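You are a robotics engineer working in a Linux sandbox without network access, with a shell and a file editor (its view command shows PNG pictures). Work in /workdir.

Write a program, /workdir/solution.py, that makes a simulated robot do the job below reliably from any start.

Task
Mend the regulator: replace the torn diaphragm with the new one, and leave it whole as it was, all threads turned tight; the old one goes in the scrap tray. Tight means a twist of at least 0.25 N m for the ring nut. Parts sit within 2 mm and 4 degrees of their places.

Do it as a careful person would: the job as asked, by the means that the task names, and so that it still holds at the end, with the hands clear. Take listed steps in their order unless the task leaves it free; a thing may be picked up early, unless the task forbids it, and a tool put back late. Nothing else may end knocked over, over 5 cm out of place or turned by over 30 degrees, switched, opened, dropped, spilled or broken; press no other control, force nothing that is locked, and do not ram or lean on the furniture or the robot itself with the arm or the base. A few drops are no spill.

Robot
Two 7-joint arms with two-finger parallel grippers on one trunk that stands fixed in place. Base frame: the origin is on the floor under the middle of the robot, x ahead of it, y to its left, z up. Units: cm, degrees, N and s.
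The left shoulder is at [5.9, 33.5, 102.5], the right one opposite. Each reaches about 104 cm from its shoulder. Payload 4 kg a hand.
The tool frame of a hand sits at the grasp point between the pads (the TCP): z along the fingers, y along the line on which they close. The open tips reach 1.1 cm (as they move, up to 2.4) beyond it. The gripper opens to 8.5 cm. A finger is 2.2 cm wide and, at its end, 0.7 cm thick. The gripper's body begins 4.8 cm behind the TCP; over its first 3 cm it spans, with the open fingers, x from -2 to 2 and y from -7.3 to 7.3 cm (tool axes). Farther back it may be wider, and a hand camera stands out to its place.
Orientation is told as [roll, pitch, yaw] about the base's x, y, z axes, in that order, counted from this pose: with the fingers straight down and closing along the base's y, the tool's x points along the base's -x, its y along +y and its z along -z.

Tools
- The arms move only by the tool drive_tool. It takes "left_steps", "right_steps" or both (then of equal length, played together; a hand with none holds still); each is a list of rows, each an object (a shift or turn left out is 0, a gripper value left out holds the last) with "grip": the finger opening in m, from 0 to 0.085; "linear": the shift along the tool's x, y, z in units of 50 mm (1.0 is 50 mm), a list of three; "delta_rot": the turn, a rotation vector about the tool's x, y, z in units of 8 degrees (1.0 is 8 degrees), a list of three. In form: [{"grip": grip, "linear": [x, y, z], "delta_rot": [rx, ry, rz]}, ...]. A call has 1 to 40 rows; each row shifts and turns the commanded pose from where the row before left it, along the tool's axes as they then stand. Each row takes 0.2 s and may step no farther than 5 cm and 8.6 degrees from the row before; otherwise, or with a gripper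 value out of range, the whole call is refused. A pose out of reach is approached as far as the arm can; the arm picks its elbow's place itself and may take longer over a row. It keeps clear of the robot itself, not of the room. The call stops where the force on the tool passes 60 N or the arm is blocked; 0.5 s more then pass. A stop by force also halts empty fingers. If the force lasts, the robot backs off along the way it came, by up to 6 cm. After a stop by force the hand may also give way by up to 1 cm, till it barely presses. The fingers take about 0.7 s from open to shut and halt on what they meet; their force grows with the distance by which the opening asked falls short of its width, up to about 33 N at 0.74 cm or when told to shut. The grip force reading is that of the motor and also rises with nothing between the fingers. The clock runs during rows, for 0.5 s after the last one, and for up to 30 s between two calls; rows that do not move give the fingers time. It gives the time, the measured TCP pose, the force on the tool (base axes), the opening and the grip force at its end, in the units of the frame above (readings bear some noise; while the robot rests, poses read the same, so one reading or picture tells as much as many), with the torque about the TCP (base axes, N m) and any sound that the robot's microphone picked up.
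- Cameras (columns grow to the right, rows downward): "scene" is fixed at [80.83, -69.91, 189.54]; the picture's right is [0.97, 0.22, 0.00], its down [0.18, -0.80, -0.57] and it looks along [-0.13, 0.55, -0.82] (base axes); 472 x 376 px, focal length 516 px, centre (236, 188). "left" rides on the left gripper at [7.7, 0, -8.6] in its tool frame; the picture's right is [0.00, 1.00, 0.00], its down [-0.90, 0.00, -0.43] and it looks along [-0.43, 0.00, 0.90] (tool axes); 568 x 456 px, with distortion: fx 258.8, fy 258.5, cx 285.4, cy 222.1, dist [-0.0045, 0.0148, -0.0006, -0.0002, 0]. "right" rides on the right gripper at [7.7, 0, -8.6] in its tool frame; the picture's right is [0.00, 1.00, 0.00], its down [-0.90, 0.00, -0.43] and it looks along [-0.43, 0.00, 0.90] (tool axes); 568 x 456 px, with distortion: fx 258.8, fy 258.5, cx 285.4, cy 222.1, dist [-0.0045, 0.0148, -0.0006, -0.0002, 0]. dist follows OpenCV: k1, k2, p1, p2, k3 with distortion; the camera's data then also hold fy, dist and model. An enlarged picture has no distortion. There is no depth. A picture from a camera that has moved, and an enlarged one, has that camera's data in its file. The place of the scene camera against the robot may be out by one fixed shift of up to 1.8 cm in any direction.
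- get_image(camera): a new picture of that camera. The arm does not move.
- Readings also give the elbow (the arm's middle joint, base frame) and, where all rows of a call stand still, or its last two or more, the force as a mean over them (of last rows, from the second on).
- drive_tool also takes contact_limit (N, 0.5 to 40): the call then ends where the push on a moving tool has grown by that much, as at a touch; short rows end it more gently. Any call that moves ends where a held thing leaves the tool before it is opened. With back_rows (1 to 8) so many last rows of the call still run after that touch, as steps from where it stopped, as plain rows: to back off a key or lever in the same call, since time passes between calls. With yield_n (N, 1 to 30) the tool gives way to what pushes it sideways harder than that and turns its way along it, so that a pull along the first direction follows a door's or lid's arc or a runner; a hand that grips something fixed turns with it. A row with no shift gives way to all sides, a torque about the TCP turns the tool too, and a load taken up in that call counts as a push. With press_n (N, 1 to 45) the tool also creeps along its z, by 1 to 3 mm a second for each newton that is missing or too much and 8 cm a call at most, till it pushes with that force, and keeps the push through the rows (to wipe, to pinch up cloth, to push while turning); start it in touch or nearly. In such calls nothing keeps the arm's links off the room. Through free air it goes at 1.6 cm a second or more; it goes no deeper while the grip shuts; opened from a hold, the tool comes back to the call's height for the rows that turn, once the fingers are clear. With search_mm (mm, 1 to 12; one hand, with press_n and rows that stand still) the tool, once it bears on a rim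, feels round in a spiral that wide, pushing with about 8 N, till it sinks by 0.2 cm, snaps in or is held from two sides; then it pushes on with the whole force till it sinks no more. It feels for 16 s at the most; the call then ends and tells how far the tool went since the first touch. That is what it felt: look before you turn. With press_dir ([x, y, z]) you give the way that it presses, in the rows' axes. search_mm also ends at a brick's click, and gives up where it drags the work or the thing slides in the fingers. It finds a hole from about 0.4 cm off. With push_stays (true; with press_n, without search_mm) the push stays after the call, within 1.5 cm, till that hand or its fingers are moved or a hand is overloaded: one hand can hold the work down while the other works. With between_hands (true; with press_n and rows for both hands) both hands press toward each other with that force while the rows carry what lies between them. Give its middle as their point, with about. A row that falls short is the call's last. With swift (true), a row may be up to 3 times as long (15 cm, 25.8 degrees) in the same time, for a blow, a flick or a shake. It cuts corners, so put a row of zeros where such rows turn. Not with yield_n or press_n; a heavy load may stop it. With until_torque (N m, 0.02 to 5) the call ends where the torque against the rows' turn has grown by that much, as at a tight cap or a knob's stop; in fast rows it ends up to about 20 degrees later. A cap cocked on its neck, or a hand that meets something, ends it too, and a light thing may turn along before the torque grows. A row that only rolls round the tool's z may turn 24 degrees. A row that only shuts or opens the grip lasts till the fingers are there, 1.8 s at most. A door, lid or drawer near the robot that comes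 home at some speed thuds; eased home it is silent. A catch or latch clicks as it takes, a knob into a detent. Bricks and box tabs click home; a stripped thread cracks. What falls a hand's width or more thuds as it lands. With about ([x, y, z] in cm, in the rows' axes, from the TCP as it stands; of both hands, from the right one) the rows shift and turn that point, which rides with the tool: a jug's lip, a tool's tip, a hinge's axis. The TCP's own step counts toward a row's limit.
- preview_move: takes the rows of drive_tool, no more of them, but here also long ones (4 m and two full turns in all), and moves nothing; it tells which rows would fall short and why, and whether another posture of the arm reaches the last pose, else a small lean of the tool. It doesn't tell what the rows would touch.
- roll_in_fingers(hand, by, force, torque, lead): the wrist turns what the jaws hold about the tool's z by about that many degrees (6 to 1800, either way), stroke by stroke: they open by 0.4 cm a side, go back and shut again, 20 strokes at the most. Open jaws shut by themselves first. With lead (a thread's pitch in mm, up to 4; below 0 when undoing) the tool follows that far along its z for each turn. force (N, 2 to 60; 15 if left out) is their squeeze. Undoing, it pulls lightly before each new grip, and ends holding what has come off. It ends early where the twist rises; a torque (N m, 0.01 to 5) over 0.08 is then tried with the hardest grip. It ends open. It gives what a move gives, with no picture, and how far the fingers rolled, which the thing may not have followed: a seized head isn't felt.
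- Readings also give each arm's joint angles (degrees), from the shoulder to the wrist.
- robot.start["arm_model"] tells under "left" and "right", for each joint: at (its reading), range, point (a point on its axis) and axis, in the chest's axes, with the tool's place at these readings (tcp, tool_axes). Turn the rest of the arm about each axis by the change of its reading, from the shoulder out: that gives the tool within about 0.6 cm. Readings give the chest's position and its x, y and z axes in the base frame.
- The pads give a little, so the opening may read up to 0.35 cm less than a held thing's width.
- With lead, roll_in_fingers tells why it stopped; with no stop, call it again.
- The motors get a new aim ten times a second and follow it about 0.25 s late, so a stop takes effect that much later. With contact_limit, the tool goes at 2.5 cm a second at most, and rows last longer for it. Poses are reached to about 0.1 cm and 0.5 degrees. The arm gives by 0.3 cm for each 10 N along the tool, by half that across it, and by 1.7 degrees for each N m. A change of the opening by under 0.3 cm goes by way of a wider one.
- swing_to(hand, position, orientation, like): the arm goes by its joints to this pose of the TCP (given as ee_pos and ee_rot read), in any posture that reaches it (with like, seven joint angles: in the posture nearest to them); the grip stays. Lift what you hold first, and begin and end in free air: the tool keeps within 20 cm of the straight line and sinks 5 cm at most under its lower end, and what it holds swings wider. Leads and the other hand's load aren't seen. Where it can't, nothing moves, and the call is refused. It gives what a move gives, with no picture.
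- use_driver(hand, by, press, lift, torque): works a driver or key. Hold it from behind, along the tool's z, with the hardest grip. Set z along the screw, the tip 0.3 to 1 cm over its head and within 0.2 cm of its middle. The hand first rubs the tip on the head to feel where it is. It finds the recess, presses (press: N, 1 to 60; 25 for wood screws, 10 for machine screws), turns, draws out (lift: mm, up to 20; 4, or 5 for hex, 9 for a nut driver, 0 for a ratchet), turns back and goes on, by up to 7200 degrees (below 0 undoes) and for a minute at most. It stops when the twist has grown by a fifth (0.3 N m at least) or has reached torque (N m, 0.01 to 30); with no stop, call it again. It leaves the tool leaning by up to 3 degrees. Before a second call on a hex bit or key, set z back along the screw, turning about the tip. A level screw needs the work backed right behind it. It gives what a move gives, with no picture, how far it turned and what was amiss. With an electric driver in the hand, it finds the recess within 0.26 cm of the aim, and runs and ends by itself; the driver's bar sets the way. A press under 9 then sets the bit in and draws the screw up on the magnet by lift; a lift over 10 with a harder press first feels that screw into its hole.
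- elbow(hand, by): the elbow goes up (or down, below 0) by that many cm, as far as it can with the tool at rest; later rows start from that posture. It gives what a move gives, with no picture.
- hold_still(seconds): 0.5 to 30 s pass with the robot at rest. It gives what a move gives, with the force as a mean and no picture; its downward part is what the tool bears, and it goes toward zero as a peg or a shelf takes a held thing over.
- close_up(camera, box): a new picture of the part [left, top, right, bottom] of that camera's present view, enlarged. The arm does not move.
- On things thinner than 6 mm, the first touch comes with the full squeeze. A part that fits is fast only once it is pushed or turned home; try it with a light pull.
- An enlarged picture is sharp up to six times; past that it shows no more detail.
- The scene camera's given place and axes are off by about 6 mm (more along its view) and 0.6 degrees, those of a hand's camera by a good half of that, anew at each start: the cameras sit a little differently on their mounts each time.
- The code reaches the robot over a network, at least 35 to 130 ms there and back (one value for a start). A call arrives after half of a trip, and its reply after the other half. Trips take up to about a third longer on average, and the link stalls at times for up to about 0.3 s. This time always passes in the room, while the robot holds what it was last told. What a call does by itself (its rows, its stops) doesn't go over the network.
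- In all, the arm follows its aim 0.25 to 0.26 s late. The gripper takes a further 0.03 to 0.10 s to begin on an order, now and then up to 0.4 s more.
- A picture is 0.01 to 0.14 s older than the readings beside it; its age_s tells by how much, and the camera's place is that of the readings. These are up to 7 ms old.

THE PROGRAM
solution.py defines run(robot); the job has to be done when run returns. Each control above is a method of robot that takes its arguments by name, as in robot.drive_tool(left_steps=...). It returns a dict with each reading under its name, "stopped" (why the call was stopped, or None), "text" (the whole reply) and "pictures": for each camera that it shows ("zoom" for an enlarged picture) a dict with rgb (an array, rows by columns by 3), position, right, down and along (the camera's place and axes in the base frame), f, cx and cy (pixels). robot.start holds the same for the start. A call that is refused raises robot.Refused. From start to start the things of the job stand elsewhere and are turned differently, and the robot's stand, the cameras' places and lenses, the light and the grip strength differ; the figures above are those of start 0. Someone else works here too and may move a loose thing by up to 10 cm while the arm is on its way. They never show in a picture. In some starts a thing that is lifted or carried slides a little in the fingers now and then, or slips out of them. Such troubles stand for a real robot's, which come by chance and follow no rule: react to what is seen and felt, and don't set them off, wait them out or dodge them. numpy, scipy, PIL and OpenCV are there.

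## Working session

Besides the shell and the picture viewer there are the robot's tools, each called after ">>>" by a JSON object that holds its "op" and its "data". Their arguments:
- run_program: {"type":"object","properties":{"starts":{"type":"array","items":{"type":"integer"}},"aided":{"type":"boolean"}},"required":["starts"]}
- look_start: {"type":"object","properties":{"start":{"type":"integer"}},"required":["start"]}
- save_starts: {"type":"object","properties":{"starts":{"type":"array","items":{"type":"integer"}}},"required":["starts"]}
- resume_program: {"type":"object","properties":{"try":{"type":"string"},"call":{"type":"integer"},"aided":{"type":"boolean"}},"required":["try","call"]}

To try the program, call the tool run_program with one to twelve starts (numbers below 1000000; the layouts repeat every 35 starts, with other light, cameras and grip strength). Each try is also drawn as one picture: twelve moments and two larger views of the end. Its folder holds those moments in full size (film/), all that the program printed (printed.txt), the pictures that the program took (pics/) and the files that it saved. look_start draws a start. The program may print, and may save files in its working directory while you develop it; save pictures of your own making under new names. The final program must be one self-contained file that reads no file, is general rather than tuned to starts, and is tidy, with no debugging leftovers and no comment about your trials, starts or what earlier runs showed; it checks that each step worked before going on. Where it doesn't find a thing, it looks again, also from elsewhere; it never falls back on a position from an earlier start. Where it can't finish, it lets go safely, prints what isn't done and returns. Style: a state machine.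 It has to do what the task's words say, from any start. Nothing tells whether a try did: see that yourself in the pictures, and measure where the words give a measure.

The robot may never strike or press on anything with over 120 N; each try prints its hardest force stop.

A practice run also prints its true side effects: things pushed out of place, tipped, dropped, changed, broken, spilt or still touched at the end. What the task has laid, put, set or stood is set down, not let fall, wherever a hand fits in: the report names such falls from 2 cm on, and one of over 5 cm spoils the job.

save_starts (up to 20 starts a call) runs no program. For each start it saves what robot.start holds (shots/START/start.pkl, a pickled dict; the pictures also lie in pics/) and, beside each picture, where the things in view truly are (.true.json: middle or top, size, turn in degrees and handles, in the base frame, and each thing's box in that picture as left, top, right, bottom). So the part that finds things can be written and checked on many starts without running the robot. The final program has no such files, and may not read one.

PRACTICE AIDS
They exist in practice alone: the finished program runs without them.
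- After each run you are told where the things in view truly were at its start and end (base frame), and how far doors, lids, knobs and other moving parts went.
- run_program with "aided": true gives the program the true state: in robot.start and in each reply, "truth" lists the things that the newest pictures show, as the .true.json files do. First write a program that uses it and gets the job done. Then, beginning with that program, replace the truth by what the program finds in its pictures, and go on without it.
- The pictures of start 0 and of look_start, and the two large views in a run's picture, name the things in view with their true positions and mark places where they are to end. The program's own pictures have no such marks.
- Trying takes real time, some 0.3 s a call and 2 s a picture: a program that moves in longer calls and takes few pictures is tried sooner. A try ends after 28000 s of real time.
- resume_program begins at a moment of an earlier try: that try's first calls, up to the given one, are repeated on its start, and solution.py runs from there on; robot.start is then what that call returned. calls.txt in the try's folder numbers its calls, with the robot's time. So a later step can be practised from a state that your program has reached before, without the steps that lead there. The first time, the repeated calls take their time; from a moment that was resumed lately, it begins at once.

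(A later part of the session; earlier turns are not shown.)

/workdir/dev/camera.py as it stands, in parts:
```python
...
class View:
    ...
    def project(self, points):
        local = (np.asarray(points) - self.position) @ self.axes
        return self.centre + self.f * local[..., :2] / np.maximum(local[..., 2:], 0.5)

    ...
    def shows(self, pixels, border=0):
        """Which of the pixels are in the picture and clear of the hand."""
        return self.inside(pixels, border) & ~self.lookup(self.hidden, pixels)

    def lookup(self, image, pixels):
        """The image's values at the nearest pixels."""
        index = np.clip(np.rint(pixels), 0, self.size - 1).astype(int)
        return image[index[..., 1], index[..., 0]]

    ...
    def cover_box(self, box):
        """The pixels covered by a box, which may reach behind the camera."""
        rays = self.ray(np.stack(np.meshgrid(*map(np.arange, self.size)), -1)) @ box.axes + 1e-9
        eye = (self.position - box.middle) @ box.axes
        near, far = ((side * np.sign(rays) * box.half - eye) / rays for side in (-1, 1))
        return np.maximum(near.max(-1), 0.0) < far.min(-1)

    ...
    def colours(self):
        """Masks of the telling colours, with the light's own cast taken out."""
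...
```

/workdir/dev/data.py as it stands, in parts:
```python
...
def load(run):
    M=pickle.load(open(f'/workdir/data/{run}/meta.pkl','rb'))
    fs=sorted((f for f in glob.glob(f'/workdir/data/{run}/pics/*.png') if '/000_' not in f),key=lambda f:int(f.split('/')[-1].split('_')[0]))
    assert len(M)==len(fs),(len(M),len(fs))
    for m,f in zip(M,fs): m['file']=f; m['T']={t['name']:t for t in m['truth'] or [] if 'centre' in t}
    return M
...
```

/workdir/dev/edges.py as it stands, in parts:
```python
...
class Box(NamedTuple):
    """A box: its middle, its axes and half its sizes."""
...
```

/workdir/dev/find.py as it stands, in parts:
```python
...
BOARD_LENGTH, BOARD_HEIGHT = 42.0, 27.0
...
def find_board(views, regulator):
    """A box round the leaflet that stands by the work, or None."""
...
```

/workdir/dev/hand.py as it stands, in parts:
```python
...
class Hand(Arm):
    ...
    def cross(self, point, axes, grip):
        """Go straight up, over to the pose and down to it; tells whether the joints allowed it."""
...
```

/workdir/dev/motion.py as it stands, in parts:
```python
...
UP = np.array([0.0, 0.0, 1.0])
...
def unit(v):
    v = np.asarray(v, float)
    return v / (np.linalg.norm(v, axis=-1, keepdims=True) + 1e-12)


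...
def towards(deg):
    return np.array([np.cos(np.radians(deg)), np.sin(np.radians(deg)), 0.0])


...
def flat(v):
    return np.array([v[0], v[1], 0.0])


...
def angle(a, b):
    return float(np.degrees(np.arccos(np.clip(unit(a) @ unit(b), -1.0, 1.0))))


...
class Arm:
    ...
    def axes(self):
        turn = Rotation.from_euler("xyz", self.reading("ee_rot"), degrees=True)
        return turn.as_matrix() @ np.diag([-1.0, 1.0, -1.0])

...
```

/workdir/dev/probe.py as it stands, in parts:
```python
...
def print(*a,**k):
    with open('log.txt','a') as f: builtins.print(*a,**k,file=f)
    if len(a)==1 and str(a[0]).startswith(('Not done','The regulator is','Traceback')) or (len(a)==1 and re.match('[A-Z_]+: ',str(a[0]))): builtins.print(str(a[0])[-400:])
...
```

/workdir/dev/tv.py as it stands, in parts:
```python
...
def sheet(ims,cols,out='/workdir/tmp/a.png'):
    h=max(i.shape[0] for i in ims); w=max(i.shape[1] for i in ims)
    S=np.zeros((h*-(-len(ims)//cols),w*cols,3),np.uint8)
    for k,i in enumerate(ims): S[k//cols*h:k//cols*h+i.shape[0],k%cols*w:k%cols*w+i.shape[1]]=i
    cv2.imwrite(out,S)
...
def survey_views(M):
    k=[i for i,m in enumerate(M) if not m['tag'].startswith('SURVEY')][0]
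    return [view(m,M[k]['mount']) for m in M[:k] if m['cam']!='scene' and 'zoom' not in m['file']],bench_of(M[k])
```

View /workdir/tmp/e1.png

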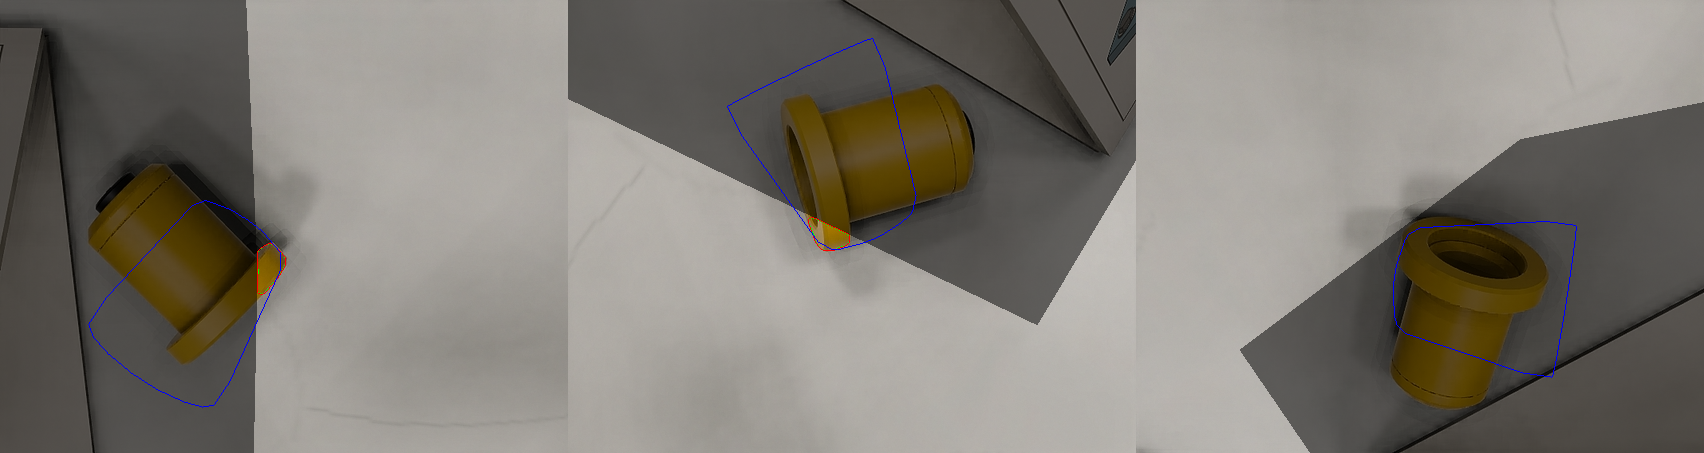

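View /workdir/tmp/e2.png

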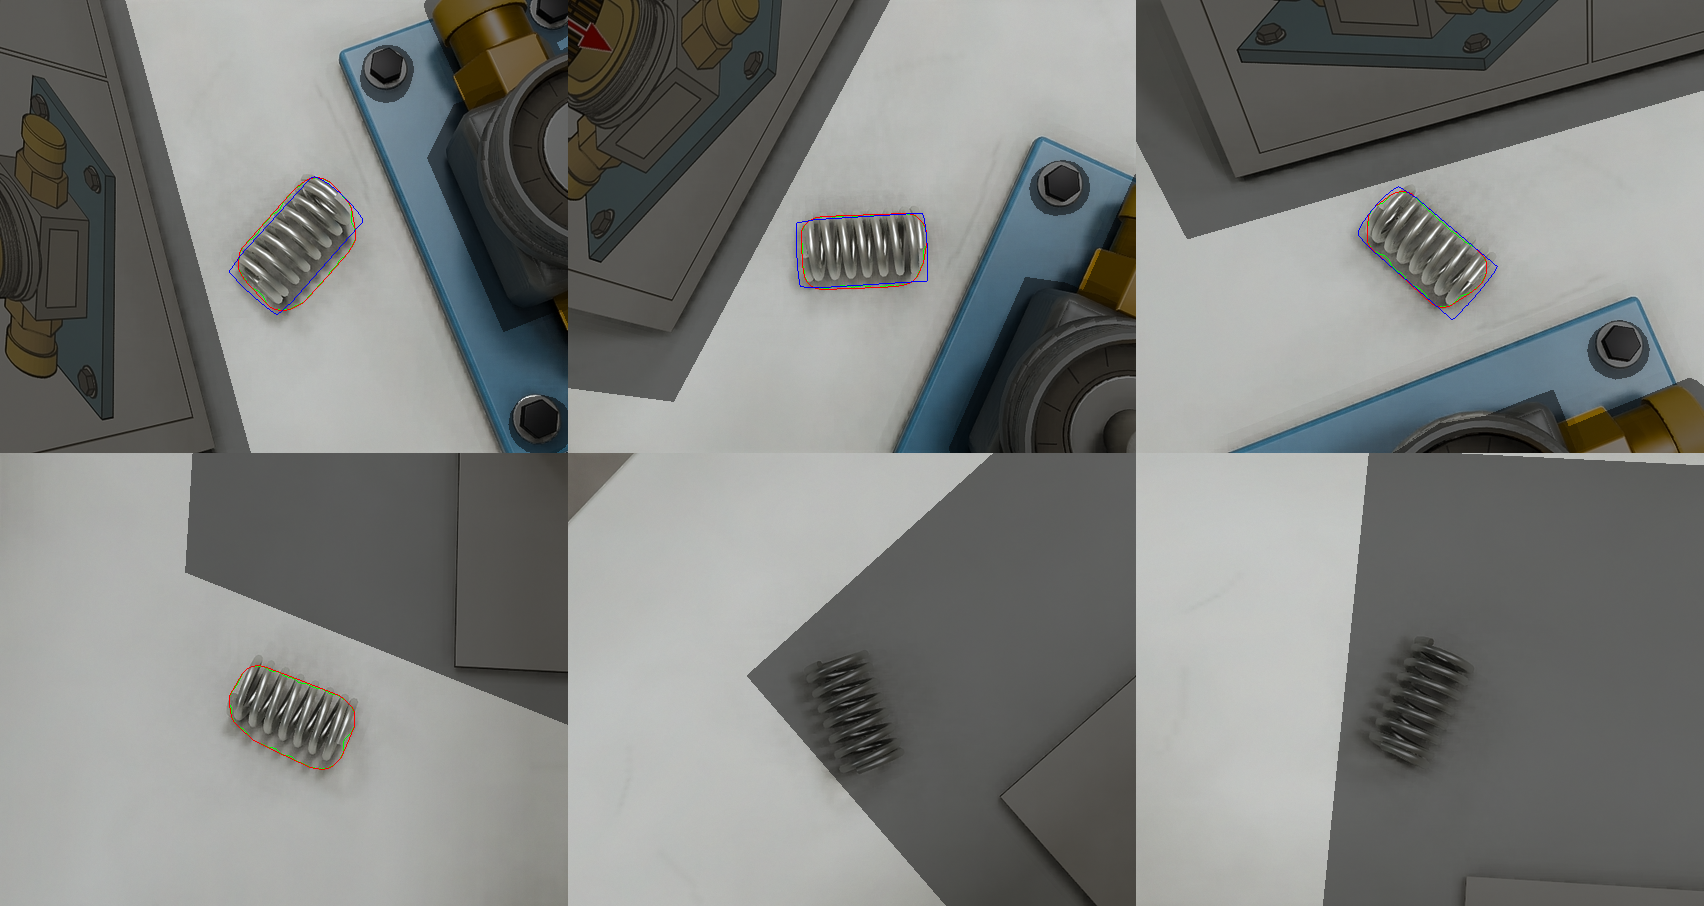

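```bash
cd /workdir && export OMP_NUM_THREADS=1 && sed -n 135,188p dev/find.py; cat dev/tv.py; grep -n "board" dev/{bench,stray,hand,job}.py; cat > tmp/t62.py <<'E'
__name__='x'; exec(open('/workdir/tmp/t13.py').read())
for r in sorted(os.listdir('/workdir/data')):
    if int(r[:3])<44 or not os.path.exists(f'/workdir/data/{r}/meta.pkl'): continue
    M=pickle.load(open(f'/workdir/data/{r}/meta.pkl','rb'))
    T=[t for m in M for t in (m['truth'] or []) if t['name']=='regulator leaflet' and 'centre' in t]
    B=M[-1]['bench']['board']
    if not T or B is None: continue
    t=T[0]; B=Box(*B); c=np.array(t['centre']); al=towards(t['yaw']); al*=np.sign(al@B.axes[:,0]); n=unit(flat(B.axes[:,2])); nn=np.cross(al,UP); nn*=np.sign(nn@n)
    face=B.middle+B.axes[:,2]*B.half[2]; foot=face+B.axes[:,1]*(74-face[2])/B.axes[2,1]
    e=[(foot+s*B.half[0]*B.axes[:,0]-c) for s in(-1,1)]
    print(r,'over-ends %.1f %.1f'%(-e[0]@al-21,e[1]@al-21),'front %.1f %.1f'%(e[0]@nn,e[1]@nn),'lean %.1f'%angle(B.axes[:,1],UP),t['size'])
E
python3 tmp/t62.py
```

```text
    found = [(0.0, None)]
    for points in blobs(view, view.colours["red"] & ~unknown, table + TRAY_HEIGHT / 2, 45, 260):
        centre, _, _, yaw = outline_box(points)
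        foot = flat(centre) + UP * table
        overlap = Overlap(view, view.colours["red"], unknown, centre, 11.0)
        for turn in (yaw, yaw + 90.0):
            def box(x, foot=foot, turn=turn):
                return standing_box(foot + flat(x), turn + x[2], *TRAY_HALF, TRAY_HEIGHT)
            best, fit = climb(lambda x: overlap(box(x).hulls()), [1.0, 1.0, 6.0])
            found.append((fit, box(best)))
    return max(found, key=lambda item: item[0])


def raised_points(views, table):
    """Points over the table, from details that show in two of the views."""
    sift, matcher = cv2.SIFT_create(contrastThreshold=0.02), cv2.BFMatcher()
    details = [(view, *sift.detectAndCompute(view.rgb, (~view.hidden).astype(np.uint8)))
               for view in views]
    points = [np.zeros((0, 3))]
    for (one, spots1, looks1), (two, spots2, looks2) in combinations(details, 2):
        if min(len(spots1), len(spots2)) < 5:
            continue
        pairs = [best for best, second in matcher.knnMatch(looks1, looks2, 2)
                 if best.distance < 0.85 * second.distance]
        if not pairs:
            continue
        ray1 = one.ray([spots1[pair.queryIdx].pt for pair in pairs])
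        ray2 = two.ray([spots2[pair.trainIdx].pt for pair in pairs])
        normal, apart = np.cross(ray1, ray2), two.position - one.position
        sine = np.linalg.norm(normal, axis=1) + 1e-9
        depth = np.sum(np.cross(apart, ray2) * normal, 1) / sine ** 2
        good = (sine > 0.12) & (np.abs(normal @ apart) / sine < 0.25) & (depth > 10) & (depth < 80)
        points.append((one.position + depth[:, None] * ray1)[good])
    points = np.vstack(points)
    return points[(points[:, 2] > table + 1.5) & (points[:, 2] < table + 40.0)]


def board_ends(views, foot, along, slope, first, last):
    """How far the leaflet may reach either way from a point at its foot, to judge by its print."""
    steps = np.arange(min(first, last - BOARD_LENGTH), max(last, first + BOARD_LENGTH), 0.5)
    cells = foot + steps[:, None, None] * along + np.arange(2.0, 12.0, 0.5)[:, None] * slope
    votes = 0
    for view in views:
        pixels = view.project(cells)
        coloured = view.lookup(view.colours["brass"] | view.colours["blue"], pixels)
        votes += view.shows(pixels) * np.where(coloured, 1, -1)
    printed, blank = steps[np.sum(votes > 0, 1) >= 3], steps[np.sum(votes < 0, 1) >= 12]
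    first, last = printed.min(initial=first), printed.max(initial=last)
    unseen = max(BOARD_LENGTH - (last - first), 1.5)
    margins = [min(unseen, 6.0) if np.sum(np.abs(blank - beyond) < 4.0) > 13 else unseen
               for beyond in (first - 4.5, last + 4.5)]
    return np.array([first - margins[0], last + margins[1]])


import sys; sys.path.insert(0,'/workdir'); sys.path.insert(0,'/workdir/dev')
from data import *; from mont import mont
for _f in ['motion','camera','edges','shapes']+globals().get('MORE',[]): exec(compile(open(f'/workdir/dev/{_f}.py').read(),_f,'exec'))
np.set_printoptions(precision=2,suppress=True,linewidth=200)
def hand(m):
    if m['cam']=='scene': return None
    n=m['now']; s=m['cam']
    return np.array(n[s+'_ee_pos']),Rotation.from_euler('xyz',n[s+'_ee_rot'],degrees=True).as_matrix()@np.diag([-1.,1,-1]),n[s+'_finger_gap']
CAMAX=np.column_stack([[0,1,0],[-.9032,0,-.4293],[-.4293,0,.9032]])
def view(m,mount=np.zeros(6)):
    pic=dict(m['pic'],rgb=rgb(m)); h=hand(m)
    if h is not None:
        A=h[1]@CAMAX; pic.update(position=h[0]+h[1]@[7.68,0,-8.6],right=A[:,0],down=A[:,1],along=A[:,2])
    return View(pic,mount,h)
def draw(v,items,others=(),crop=None,text=''):
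    im=v.rgb[:,:,::-1].copy()
    cs,_=cv2.findContours(v.hidden.astype(np.uint8),cv2.RETR_LIST,cv2.CHAIN_APPROX_NONE); cv2.drawContours(im,cs,-1,(255,0,255),1)
    for sh,p in items:
        t=Tracer(v,sh,p,others)
        if len(t.pixels)==0: continue
        o,w=t.match(.07)
        for q,a,b in zip(t.pixels,o,w): cv2.circle(im,tuple(np.rint(q*8).astype(int)),9,(0,255,0) if b>0 and abs(a)<.035 else (255,0,0),-1,cv2.LINE_AA,3)
    if crop:
        c=np.rint(v.project(items[0][1].at(items[0][0].height/2))).astype(int); c=np.clip(c,crop,v.size-crop); im=im[c[1]-crop:c[1]+crop,c[0]-crop:c[0]+crop].copy()
    cv2.putText(im,text,(3,14),0,.45,(0,0,255),1)
    return im
RUNS=['018_start0','022_start1','022_start3','022_start5','022_start12','022_start14','022_start17','023_start2','023_start15']
def calib(M,show=None,use=None):
    V=[view(m) for m in M if m['tag']=='calibz']; t=[m['T']['bonnet'] for m in M if 'bonnet' in m['T']][0]; top=np.array([*t['centre'][:2],79.4])
    if use: V=[V[i] for i in use]
    mo=np.zeros(6); p,q=fit_shape(V,WHOLE_TOP,Pose(top+[.2,-.2,.2]),.3*np.eye(3),mount=mo)
    if show is not None: show+=[draw(v,[(WHOLE_TOP,p)]) for v in V][:7]
    return mo,p.base+UP*5.2,q
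def exact(c):
    if c[1]>40: return np.array([round(c[0]),44.,0])
    v=round((c[0]+c[1])/2**.5); return np.array([v+42,v-42,0])/2**.5
def truepose(t): return Pose(np.array([*t['centre'][:2],t['foot_top_z'][0]],float))
def mounts():
    f='/workdir/tmp/mounts.pkl'
    try: return pickle.load(open(f,'rb'))
    except Exception: pass
    D={r:calib(load(r))[:2] for r in RUNS}; pickle.dump(D,open(f,'wb')); return D
XY=np.eye(3)[:2]
SH={'ring nut':NUT,'bonnet':BONNET,'spring':SPRING,'diaphragm':DISC,'torn diaphragm':TORN}
def items(kinds,names):
    D=mounts(); out=[]
    for r in RUNS:
        M=load(r); cam=[m['cam'] for m in M if m['tag']=='calibz'][0]
        for m in M:
            for n in names:
                if m['cam']==cam and 'zoom' in m['file'] and any(m['tag'].startswith(k+' '+n) for k in kinds) and n in m['T']: out.append((r,m,n,D[r][0]))
    return out
def sheet(ims,cols,out='/workdir/tmp/a.png'):
    h=max(i.shape[0] for i in ims); w=max(i.shape[1] for i in ims)
    S=np.zeros((h*-(-len(ims)//cols),w*cols,3),np.uint8)
    for k,i in enumerate(ims): S[k//cols*h:k//cols*h+i.shape[0],k%cols*w:k%cols*w+i.shape[1]]=i
    cv2.imwrite(out,S)
def bench_of(m):
    b=Bench(); d=m['bench']; b.foot,b.yaw=d['foot'],d['yaw']; b.tray=d['tray'] and Box(*d['tray']); b.board=d['board'] and Box(*d['board'])
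    for p in b.parts: p.pose=d['poses'][p.name] and Pose(*d['poses'][p.name])
    b.stack=[p for n in d['stack'] for p in b.parts if p.name==n]
    return b
def survey_views(M):
    k=[i for i,m in enumerate(M) if not m['tag'].startswith('SURVEY')][0]
    return [view(m,M[k]['mount']) for m in M[:k] if m['cam']!='scene' and 'zoom' not in m['file']],bench_of(M[k])
dev/bench.py:68:        self.foot = self.yaw = self.slot = self.tray = self.board = self.map = None
dev/bench.py:156:        solids = [(self.board, 2.5)] if self.board else []
dev/bench.py:194:        return mask | view.cover_box(self.board) if self.board else mask
dev/bench.py:202:        for wall in filter(None, (self.board, self.tray)):
dev/bench.py:230:                              and not (self.board and self.board.distance(point) < 2.0)]
dev/job.py:250:        bench.foot, bench.board = foot, find_board(views, foot)
dev/job.py:257:        bench.board = find_board(views, foot) or bench.board
045_start108 over-ends 2.6 0.9 front 10.3 9.4 lean 30.0 [42.0, 19.3, 26.5]
045_start73 over-ends 4.9 1.1 front 9.9 9.8 lean 30.0 [42.0, 19.3, 26.5]
045_start80 over-ends 1.7 1.5 front 9.9 9.6 lean 29.7 [42.0, 19.3, 26.5]
045_start81 over-ends 2.5 1.6 front 9.9 9.9 lean 30.1 [42.0, 19.3, 26.5]
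045_start82 over-ends 2.6 2.9 front 9.9 10.0 lean 29.2 [42.0, 19.3, 26.5]
045_start83 over-ends 1.2 3.3 front 9.9 9.5 lean 28.7 [42.0, 19.3, 26.5]
045_start84 over-ends 2.3 2.7 front 10.5 10.3 lean 31.3 [42.0, 19.3, 26.5]
045_start85 over-ends 4.7 1.3 front 9.7 10.0 lean 29.7 [42.0, 19.3, 26.5]
045_start86 over-ends 2.1 2.3 front 10.0 9.9 lean 29.8 [42.0, 19.3, 26.5]
045_start87 over-ends 1.5 1.4 front 10.2 9.5 lean 30.2 [42.0, 19.3, 26.5]
045_start88 over-ends 2.0 1.3 front 10.1 9.8 lean 30.2 [42.0, 19.3, 26.5]
045_start89 over-ends 1.4 1.6 front 9.9 9.1 lean 29.9 [42.0, 19.3, 26.5]
046_start105 over-ends 1.9 1.2 front 9.8 9.7 lean 29.0 [42.0, 19.3, 26.5]
046_start106 over-ends 3.5 1.5 front 10.1 9.3 lean 30.3 [42.0, 19.3, 26.5]
046_start107 over-ends 1.1 1.7 front 10.2 9.3 lean 32.3 [42.0, 19.3, 26.5]
046_start109 over-ends 1.9 1.4 front 10.3 9.9 lean 30.3 [42.0, 19.3, 26.5]
046_start110 over-ends 1.9 2.9 front 9.6 10.4 lean 29.3 [42.0, 19.3, 26.5]
046_start111 over-ends 3.5 1.5 front 10.0 10.1 lean 30.2 [42.0, 19.3, 26.5]
046_start112 over-ends 1.4 2.6 front 10.3 9.6 lean 30.3 [42.0, 19.3, 26.5]
046_start113 over-ends 3.7 1.3 front 10.5 9.5 lean 30.5 [42.0, 19.3, 26.5]
047_start114 over-ends 1.8 2.2 front 9.8 9.6 lean 28.9 [42.0, 19.3, 26.5]
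047_start115 over-ends 2.7 1.6 front 10.7 9.5 lean 29.3 [42.0, 19.3, 26.5]
047_start116 over-ends 4.4 1.6 front 10.1 9.5 lean 30.8 [42.0, 19.3, 26.5]
047_start117 over-ends 1.5 2.2 front 10.0 9.8 lean 29.6 [42.0, 19.3, 26.5]
047_start118 over-ends 1.9 3.1 front 10.6 9.6 lean 30.0 [42.0, 19.3, 26.5]
047_start119 over-ends 1.7 2.8 front 9.9 9.8 lean 29.3 [42.0, 19.3, 26.5]
047_start120 over-ends 4.4 1.5 front 10.6 8.2 lean 33.0 [42.0, 19.3, 26.5]
047_start121 over-ends 1.8 3.2 front 9.7 10.4 lean 31.6 [42.0, 19.3, 26.5]
047_start122 over-ends 4.6 1.4 front 10.2 9.6 lean 30.6 [42.0, 19.3, 26.5]
047_start123 over-ends 2.1 1.3 front 9.9 10.0 lean 30.0 [42.0, 19.3, 26.5]
047_start124 over-ends 1.3 1.7 front 10.3 9.8 lean 32.8 [42.0, 19.3, 26.5]
047_start140 over-ends 2.1 1.4 front 10.1 9.8 lean 30.3 [42.0, 19.3, 26.5]
048_start141 over-ends 4.7 1.3 front 9.5 10.0 lean 29.0 [42.0, 19.3, 26.5]
048_start142 over-ends 1.0 1.5 front 9.5 8.4 lean 27.2 [42.0, 19.3, 26.5]
048_start143 over-ends 4.8 1.2 front 10.3 9.5 lean 30.7 [42.0, 19.3, 26.5]
048_start144 over-ends 1.6 1.5 front 10.1 9.3 lean 29.7 [42.0, 19.3, 26.5]
048_start145 over-ends 1.5 2.2 front 10.5 9.5 lean 31.1 [42.0, 19.3, 26.5]
048_start146 over-ends 4.1 1.6 front 10.0 10.0 lean 29.7 [42.0, 19.3, 26.5]
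048_start147 over-ends 2.4 1.6 front 10.2 9.8 lean 30.4 [42.0, 19.3, 26.5]
048_start148 over-ends 0.8 1.6 front 10.5 9.4 lean 31.8 [42.0, 19.3, 26.5]
048_start149 over-ends 1.3 1.9 front 9.9 9.3 lean 29.6 [42.0, 19.3, 26.5]
048_start150 over-ends 1.8 1.8 front 10.5 9.7 lean 30.9 [42.0, 19.3, 26.5]
048_start151 over-ends 3.4 1.3 front 10.0 9.5 lean 29.8 [42.0, 19.3, 26.5]
048_start152 over-ends 1.9 3.1 front 10.3 9.6 lean 30.1 [42.0, 19.3, 26.5]
053_start2041 over-ends 3.2 1.4 front 10.1 9.8 lean 30.9 [42.0, 19.3, 26.5]
053_start3077 over-ends 1.9 2.3 front 11.0 9.7 lean 29.9 [42.0, 19.3, 26.5]
055_start13 over-ends 1.8 2.4 front 10.1 10.0 lean 30.8 [42.0, 19.3, 26.5]
055_start2 over-ends 1.6 1.4 front 9.9 9.9 lean 30.0 [42.0, 19.3, 26.5]
055_start2041 over-ends 3.2 1.5 front 9.9 9.7 lean 30.0 [42.0, 19.3, 26.5]
055_start7 over-ends 1.9 1.7 front 10.1 9.5 lean 30.1 [42.0, 19.3, 26.5]
056_start0 over-ends 1.7 0.9 front 10.2 9.9 lean 30.1 [42.0, 19.3, 26.5]
056_start16 over-ends 1.9 3.1 front 10.2 10.0 lean 30.2 [42.0, 19.3, 26.5]
056_start2041 over-ends 3.5 1.4 front 9.6 9.7 lean 29.3 [42.0, 19.3, 26.5]
056_start5 over-ends 1.9 2.0 front 10.2 10.1 lean 30.8 [42.0, 19.3, 26.5]
056_start9 over-ends 2.2 2.1 front 11.0 10.1 lean 31.9 [42.0, 19.3, 26.5]
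058_start11 over-ends 1.8 1.6 front 9.6 9.5 lean 29.3 [42.0, 19.3, 26.5]
058_start2041 over-ends 2.8 1.6 front 9.8 9.5 lean 30.0 [42.0, 19.3, 26.5]
058_start46 over-ends 4.4 1.6 front 10.0 9.8 lean 30.0 [42.0, 19.3, 26.5]
058_start81 over-ends 2.4 1.5 front 9.6 9.7 lean 29.5 [42.0, 19.3, 26.5]
059_start11 over-ends 2.0 1.5 front 9.6 9.3 lean 28.5 [42.0, 19.3, 26.5]
059_start13 over-ends 1.6 2.9 front 10.1 9.4 lean 31.0 [42.0, 19.3, 26.5]
059_start14 over-ends 2.0 2.3 front 11.0 9.8 lean 31.8 [42.0, 19.3, 26.5]
059_start2041 over-ends 3.0 1.3 front 9.7 9.6 lean 29.3 [42.0, 19.3, 26.5]
059_start5 over-ends 1.7 1.8 front 9.7 9.7 lean 30.6 [42.0, 19.3, 26.5]
065_start14500 over-ends 3.8 1.6 front 10.0 10.3 lean 30.2 [42.0, 19.3, 26.5]
065_start17614 over-ends 1.3 2.0 front 10.1 9.5 lean 30.4 [42.0, 19.3, 26.5]
066_start30001 over-ends 3.3 1.6 front 10.2 9.7 lean 30.2 [42.0, 19.3, 26.5]
066_start30012 over-ends 1.1 1.3 front 10.3 9.3 lean 30.2 [42.0, 19.3, 26.5]
066_start30023 over-ends 5.2 0.8 front 9.8 9.9 lean 30.3 [42.0, 19.3, 26.5]
066_start30034 over-ends 1.9 1.3 front 10.2 9.2 lean 29.7 [42.0, 19.3, 26.5]
066_start30045 over-ends 5.2 0.8 front 9.9 9.8 lean 30.4 [42.0, 19.3, 26.5]
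066_start30056 over-ends 17.0 -0.5 front 10.1 9.7 lean 30.1 [42.0, 19.3, 26.5]
```

```bash
cd /workdir && python3 - <<'E'
import cv2,numpy as np
fs=[f'runs/066_start30045/pics/{n}_left.png' for n in (346,348,354,356,421,424)]
a=[cv2.imread(f) for f in fs]
cv2.imwrite('tmp/a.png',np.vstack([np.hstack(a[:3]),np.hstack(a[3:])]))
E
```

```text
(no output)
```

View /workdir/tmp/a.png

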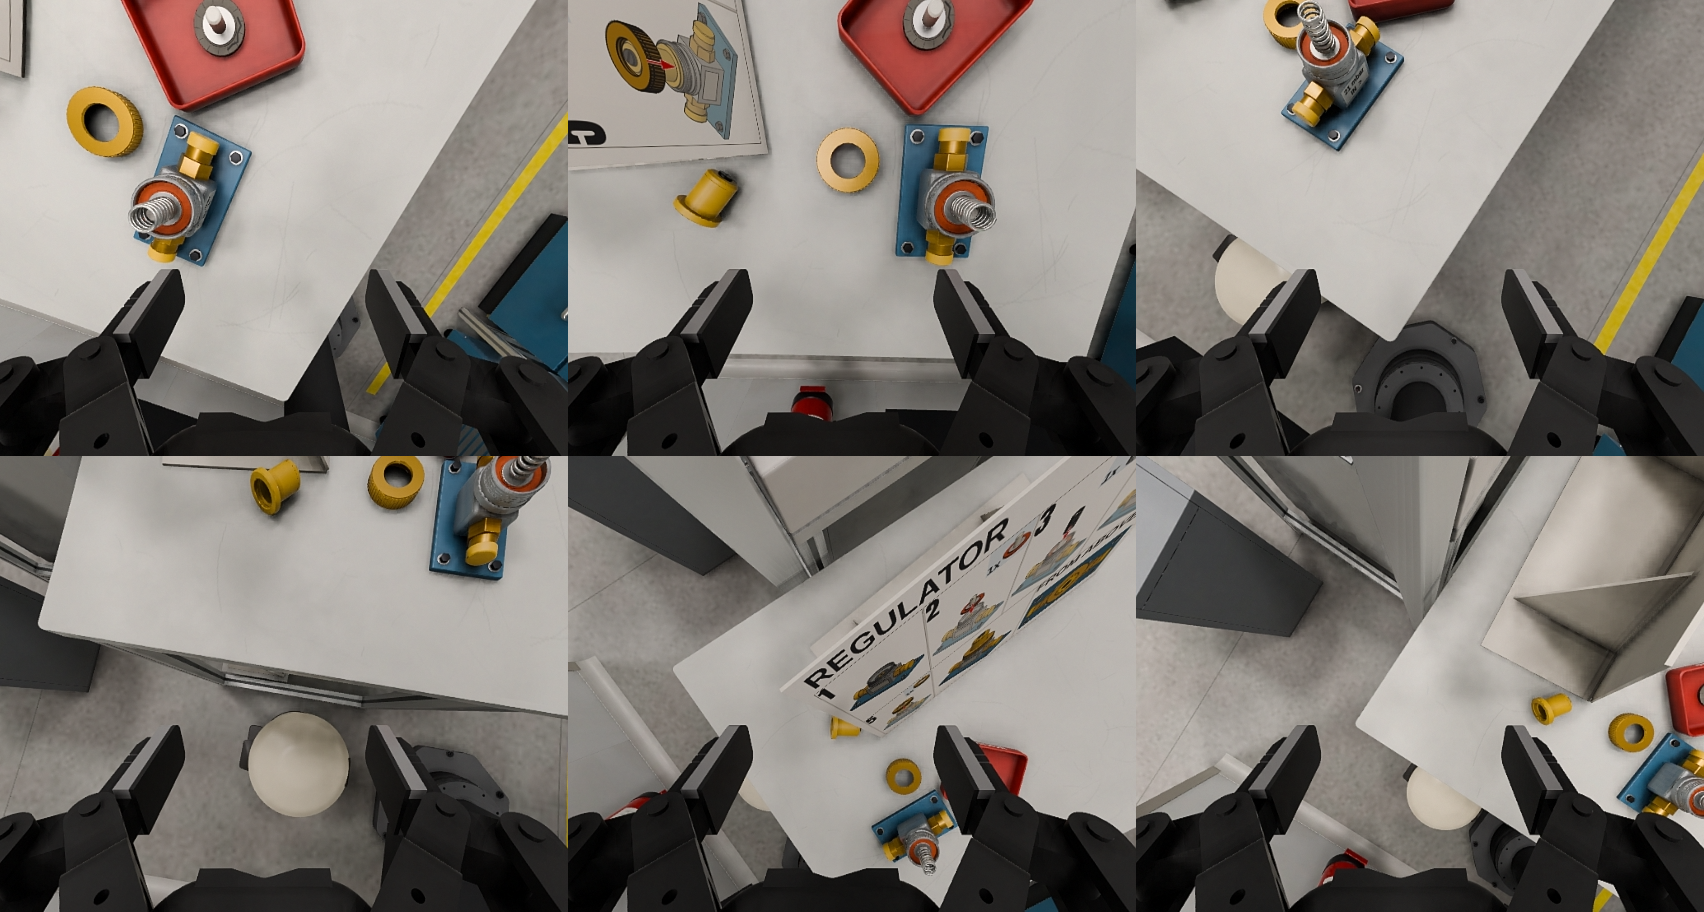

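```bash
cd /workdir && export OMP_NUM_THREADS=1 && cat > tmp/t63.py <<'E'
__name__='x'; exec(open('/workdir/tmp/t13.py').read())
_be=board_ends; ARG={}
def board_ends(views,*a):
    ARG['a']=a; return _be(views,*a)
out={}
for r in [r for r in sorted(os.listdir('/workdir/data')) if int(r[:3])>=44 and os.path.exists(f'/workdir/data/{r}/meta.pkl')][int(sys.argv[1])::2]:
    try:
        M=load(r); V,b=survey_views(M)
    except Exception as e: print(r,'skip',e); continue
    T=[t for m in M for t in (m['truth'] or []) if t['name']=='regulator leaflet' and 'centre' in t]
    if not T: continue
    B=find_board(V,b.foot); foot,along,slope,f0,l0=ARG['a']; c=(np.array(T[0]['centre'])-foot)
    al=towards(T[0]['yaw']); al*=np.sign(al@along); mid=(c@al)/(along@al)
    steps = np.arange(min(f0, l0 - BOARD_LENGTH), max(l0, f0 + BOARD_LENGTH), 0.5)
    wide=np.arange(-32,32,.5)+mid
    cells = foot + wide[:, None, None] * along + np.arange(2.0, 12.0, 0.5)[:, None] * slope
    votes=0
    for view_ in V:
        pixels = view_.project(cells)
        votes += view_.shows(pixels) * np.where(view_.lookup(view_.colours["brass"] | view_.colours["blue"], pixels), 1, -1)
    s=''.join('#' if a>=3 else '.' if c>=12 else ' ' for a,c in zip(np.sum(votes>0,1),np.sum(votes<0,1)))
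    e=_be(V,*ARG['a'])
    print('%-15s'%r,s[:22]+'|'+s[22:106]+'|'+s[106:],'%5.1f %5.1f  over %4.1f %4.1f'%(f0-mid+21,mid+21-l0,mid-21-e[0],e[1]-mid-21),flush=True)
    out[r]=(ARG['a'],mid)
pickle.dump(out,open('/workdir/tmp/boards%s.pkl'%sys.argv[1],'wb'))
E
(python3 tmp/t63.py 0 > tmp/s0.txt & python3 tmp/t63.py 1 > tmp/s1.txt; wait) 2>&1 | tail -5; cat tmp/s0.txt tmp/s1.txt | sort | sed 's/_start/_/' | grep -v skip | tail -48; grep -c skip tmp/s0.txt tmp/s1.txt
```

```text
047_118    ......................|......##.##########........######################.....########################### . |                         3.2  10.4  over  1.9  3.1
047_119    ......................|.....##..##########......#.########################....#############################|......................  12.2   3.5  over  0.5  2.5
047_120    ......................|......##.##########........######################......########                     |                         1.4  21.8  over  4.6  1.4
047_121    ......................|......##.#########........########################....###########################...|......................   2.8   3.5  over  2.0  2.8
047_122    ......................|......#############.......########################....#################             |                         1.1  19.1  over  4.9  1.1
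047_123    ......................|......##############.......#####################......########################      |          ..             0.5  14.5  over  3.5  0.5
047_124    ......................|......##.#########.........#####################......##################   #####    |                         1.3  14.1  over  1.1  1.3
047_140    ......................|......##.##########........#####################......###########################...|......................   1.3  14.1  over  2.1  1.3
048_141    ......................|......############.........######################......###################          |                         1.6  21.4  over  4.4  1.6
048_142    ......................|......##.##########........######################......############################.|......................   1.5   7.8  over  0.8  1.5
048_143    ......................|.......#.##########........#####################.......############                 |                         1.1  23.1  over  4.9  1.1
048_144    ......................|......#############.......########################....##########################  # |                         1.7  13.9  over  2.4  1.7
048_145    ......................|.......#..#########........####################.......##########################.#..|.                        2.5   2.7  over  1.7  2.5
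048_146    ......................|......#############........####################.......#####################         |                         1.6  21.3  over  4.4  1.6
048_147    ......................|......##.#########.........#####################......############################..|..............           1.6   8.5  over  1.5  1.6
048_148    ......................|......############.......#####################......#######################         |                         1.5  15.8  over  4.5  1.5
048_149    ......................|......#############.......########################.....############################.|.                        2.0  12.7  over  1.2  2.0
048_150    ......................|......#############........#####################......###########################.. |                         2.0  13.0  over  2.0  2.0
048_151    ......................|.....###.#########.......#.####################.......########################      |                         1.2  13.7  over  3.7  1.2
048_152    ......................|......#############.......######################.#....############################..|...........              2.0  11.3  over  1.8  2.0
053_2041   ......................|.........#########.........#####################......#########################     |                         1.1  12.9  over  2.9  1.1
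053_3077   ......................|......##.##########......######################......###########################....|......................   1.9   9.5  over  2.5  1.9
055_13     ......................|.......############.........####################.......##########################   |                         2.4  13.9  over  1.9  2.4
055_2      ......................|.......#.########..........#####################......############################..|......................   1.5  12.3  over  1.8  1.5
055_2041   ......................|......##.#########.........####################.......#######################       |                         1.3  21.1  over  4.1  1.3
055_7      ......................|.....##.#########.........#####################.......##############################|.....                    1.1   8.9  over  0.4  1.1
056_0      ......................|......#############........######################......###########################..|......................   1.2  13.9  over  1.4  1.2
056_16     ......................|......############........######################......###########################...|..................       2.1   7.0  over  2.0  2.1
056_2041   ......................|......#..#########.........#####################......#######################       |                         1.6  11.5  over  4.0  1.6
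056_5      ......................|......##.#########.........#####################......###########################   |                         1.7  11.7  over  1.7  1.7
056_9      ......................|......##.#########.........####################.#....###########################....|                         2.1  13.8  over  2.3  2.1
058_11     ......................|.....###.#########........#####################.......##########################    |                         1.5  14.3  over  2.3  1.5
058_2041   ......................|......#..##########........######################.....########################      |                         1.2  13.7  over  3.2  1.2
058_46     ......................|......#############........#######################.....###############              |                         1.2  20.0  over  4.8  1.2
058_81     ......................|.......#.#########.........#######################....######################### #   |                         1.5  11.3  over  1.8  1.5
059_11     ......................|.....###.##########......######################.......##########################    |                         1.5  13.2  over  2.2  1.5
059_13     ......................|.......############........######################......###########################  |                         3.4  13.4  over  0.9  3.1
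059_14     ......................|......##.##########.......#####################.......###########################...|......................   2.2   2.5  over  2.0  2.2
059_2041   ......................|......##.#########........#####################.......########################      |                         1.0  10.9  over  3.4  1.0
059_5      ......................|......##.#########..........####################.......###########################  |                         1.8  14.0  over  1.5  1.8
065_14500  ......................|.......##.#########........#####################.......#################### #       |                         2.1  16.1  over  3.9  2.1
065_17614  ......................|.......############.........#####################......###########################..|...............          2.0  10.3  over  1.3  2.0
066_30001  ......................|......#############........#####################......#####################         |                         1.6  24.2  over  4.4  1.6
066_30012  ......................|......##.########..........######################......#############################|#                        1.5  18.0  over  0.0  1.5
066_30023  ......................|.......#############........######################       #############              |                         1.5  26.6  over  4.5  1.5
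066_30034  ......................|......##.#########.........#####################......############################# |                         1.7  14.0  over  1.0  1.7
066_30045  ......................|......#############........######################....##############                 |                         0.7  21.7  over  5.3  0.7
066_30056  #####.................|..#############.........................##                                          |                        -3.2  34.4  over 21.4 -18.9
tmp/s0.txt:0
tmp/s1.txt:0
```

```bash
cd /workdir && export OMP_NUM_THREADS=1 && cat > tmp/t64.py <<'E'
__name__='x'; exec(open('/workdir/tmp/t13.py').read())
ims=[]
for r in sys.argv[1:]:
    M=load(r); V,b=survey_views(M); B=find_board(V,b.foot)
    for v in V:
        im=v.rgb[:,:,::-1].copy()
        for box,c in((b.board,(0,0,255)),(B,(0,255,0))):
            box=Box(box.middle+box.axes[:,2]*(box.half[2]-.2),box.axes,np.array([*box.half[:2],.2]))
            cv2.drawContours(im,cv2.findContours(v.cover_box(box).astype(np.uint8),cv2.RETR_LIST,cv2.CHAIN_APPROX_NONE)[0],-1,c,2)
        ims.append(cv2.resize(im,None,fx=.62,fy=.62,interpolation=cv2.INTER_AREA))
sheet(ims,5)
E
python3 tmp/t64.py 066_start30056 066_start30045 066_start30023
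```

```text
(no output)
```

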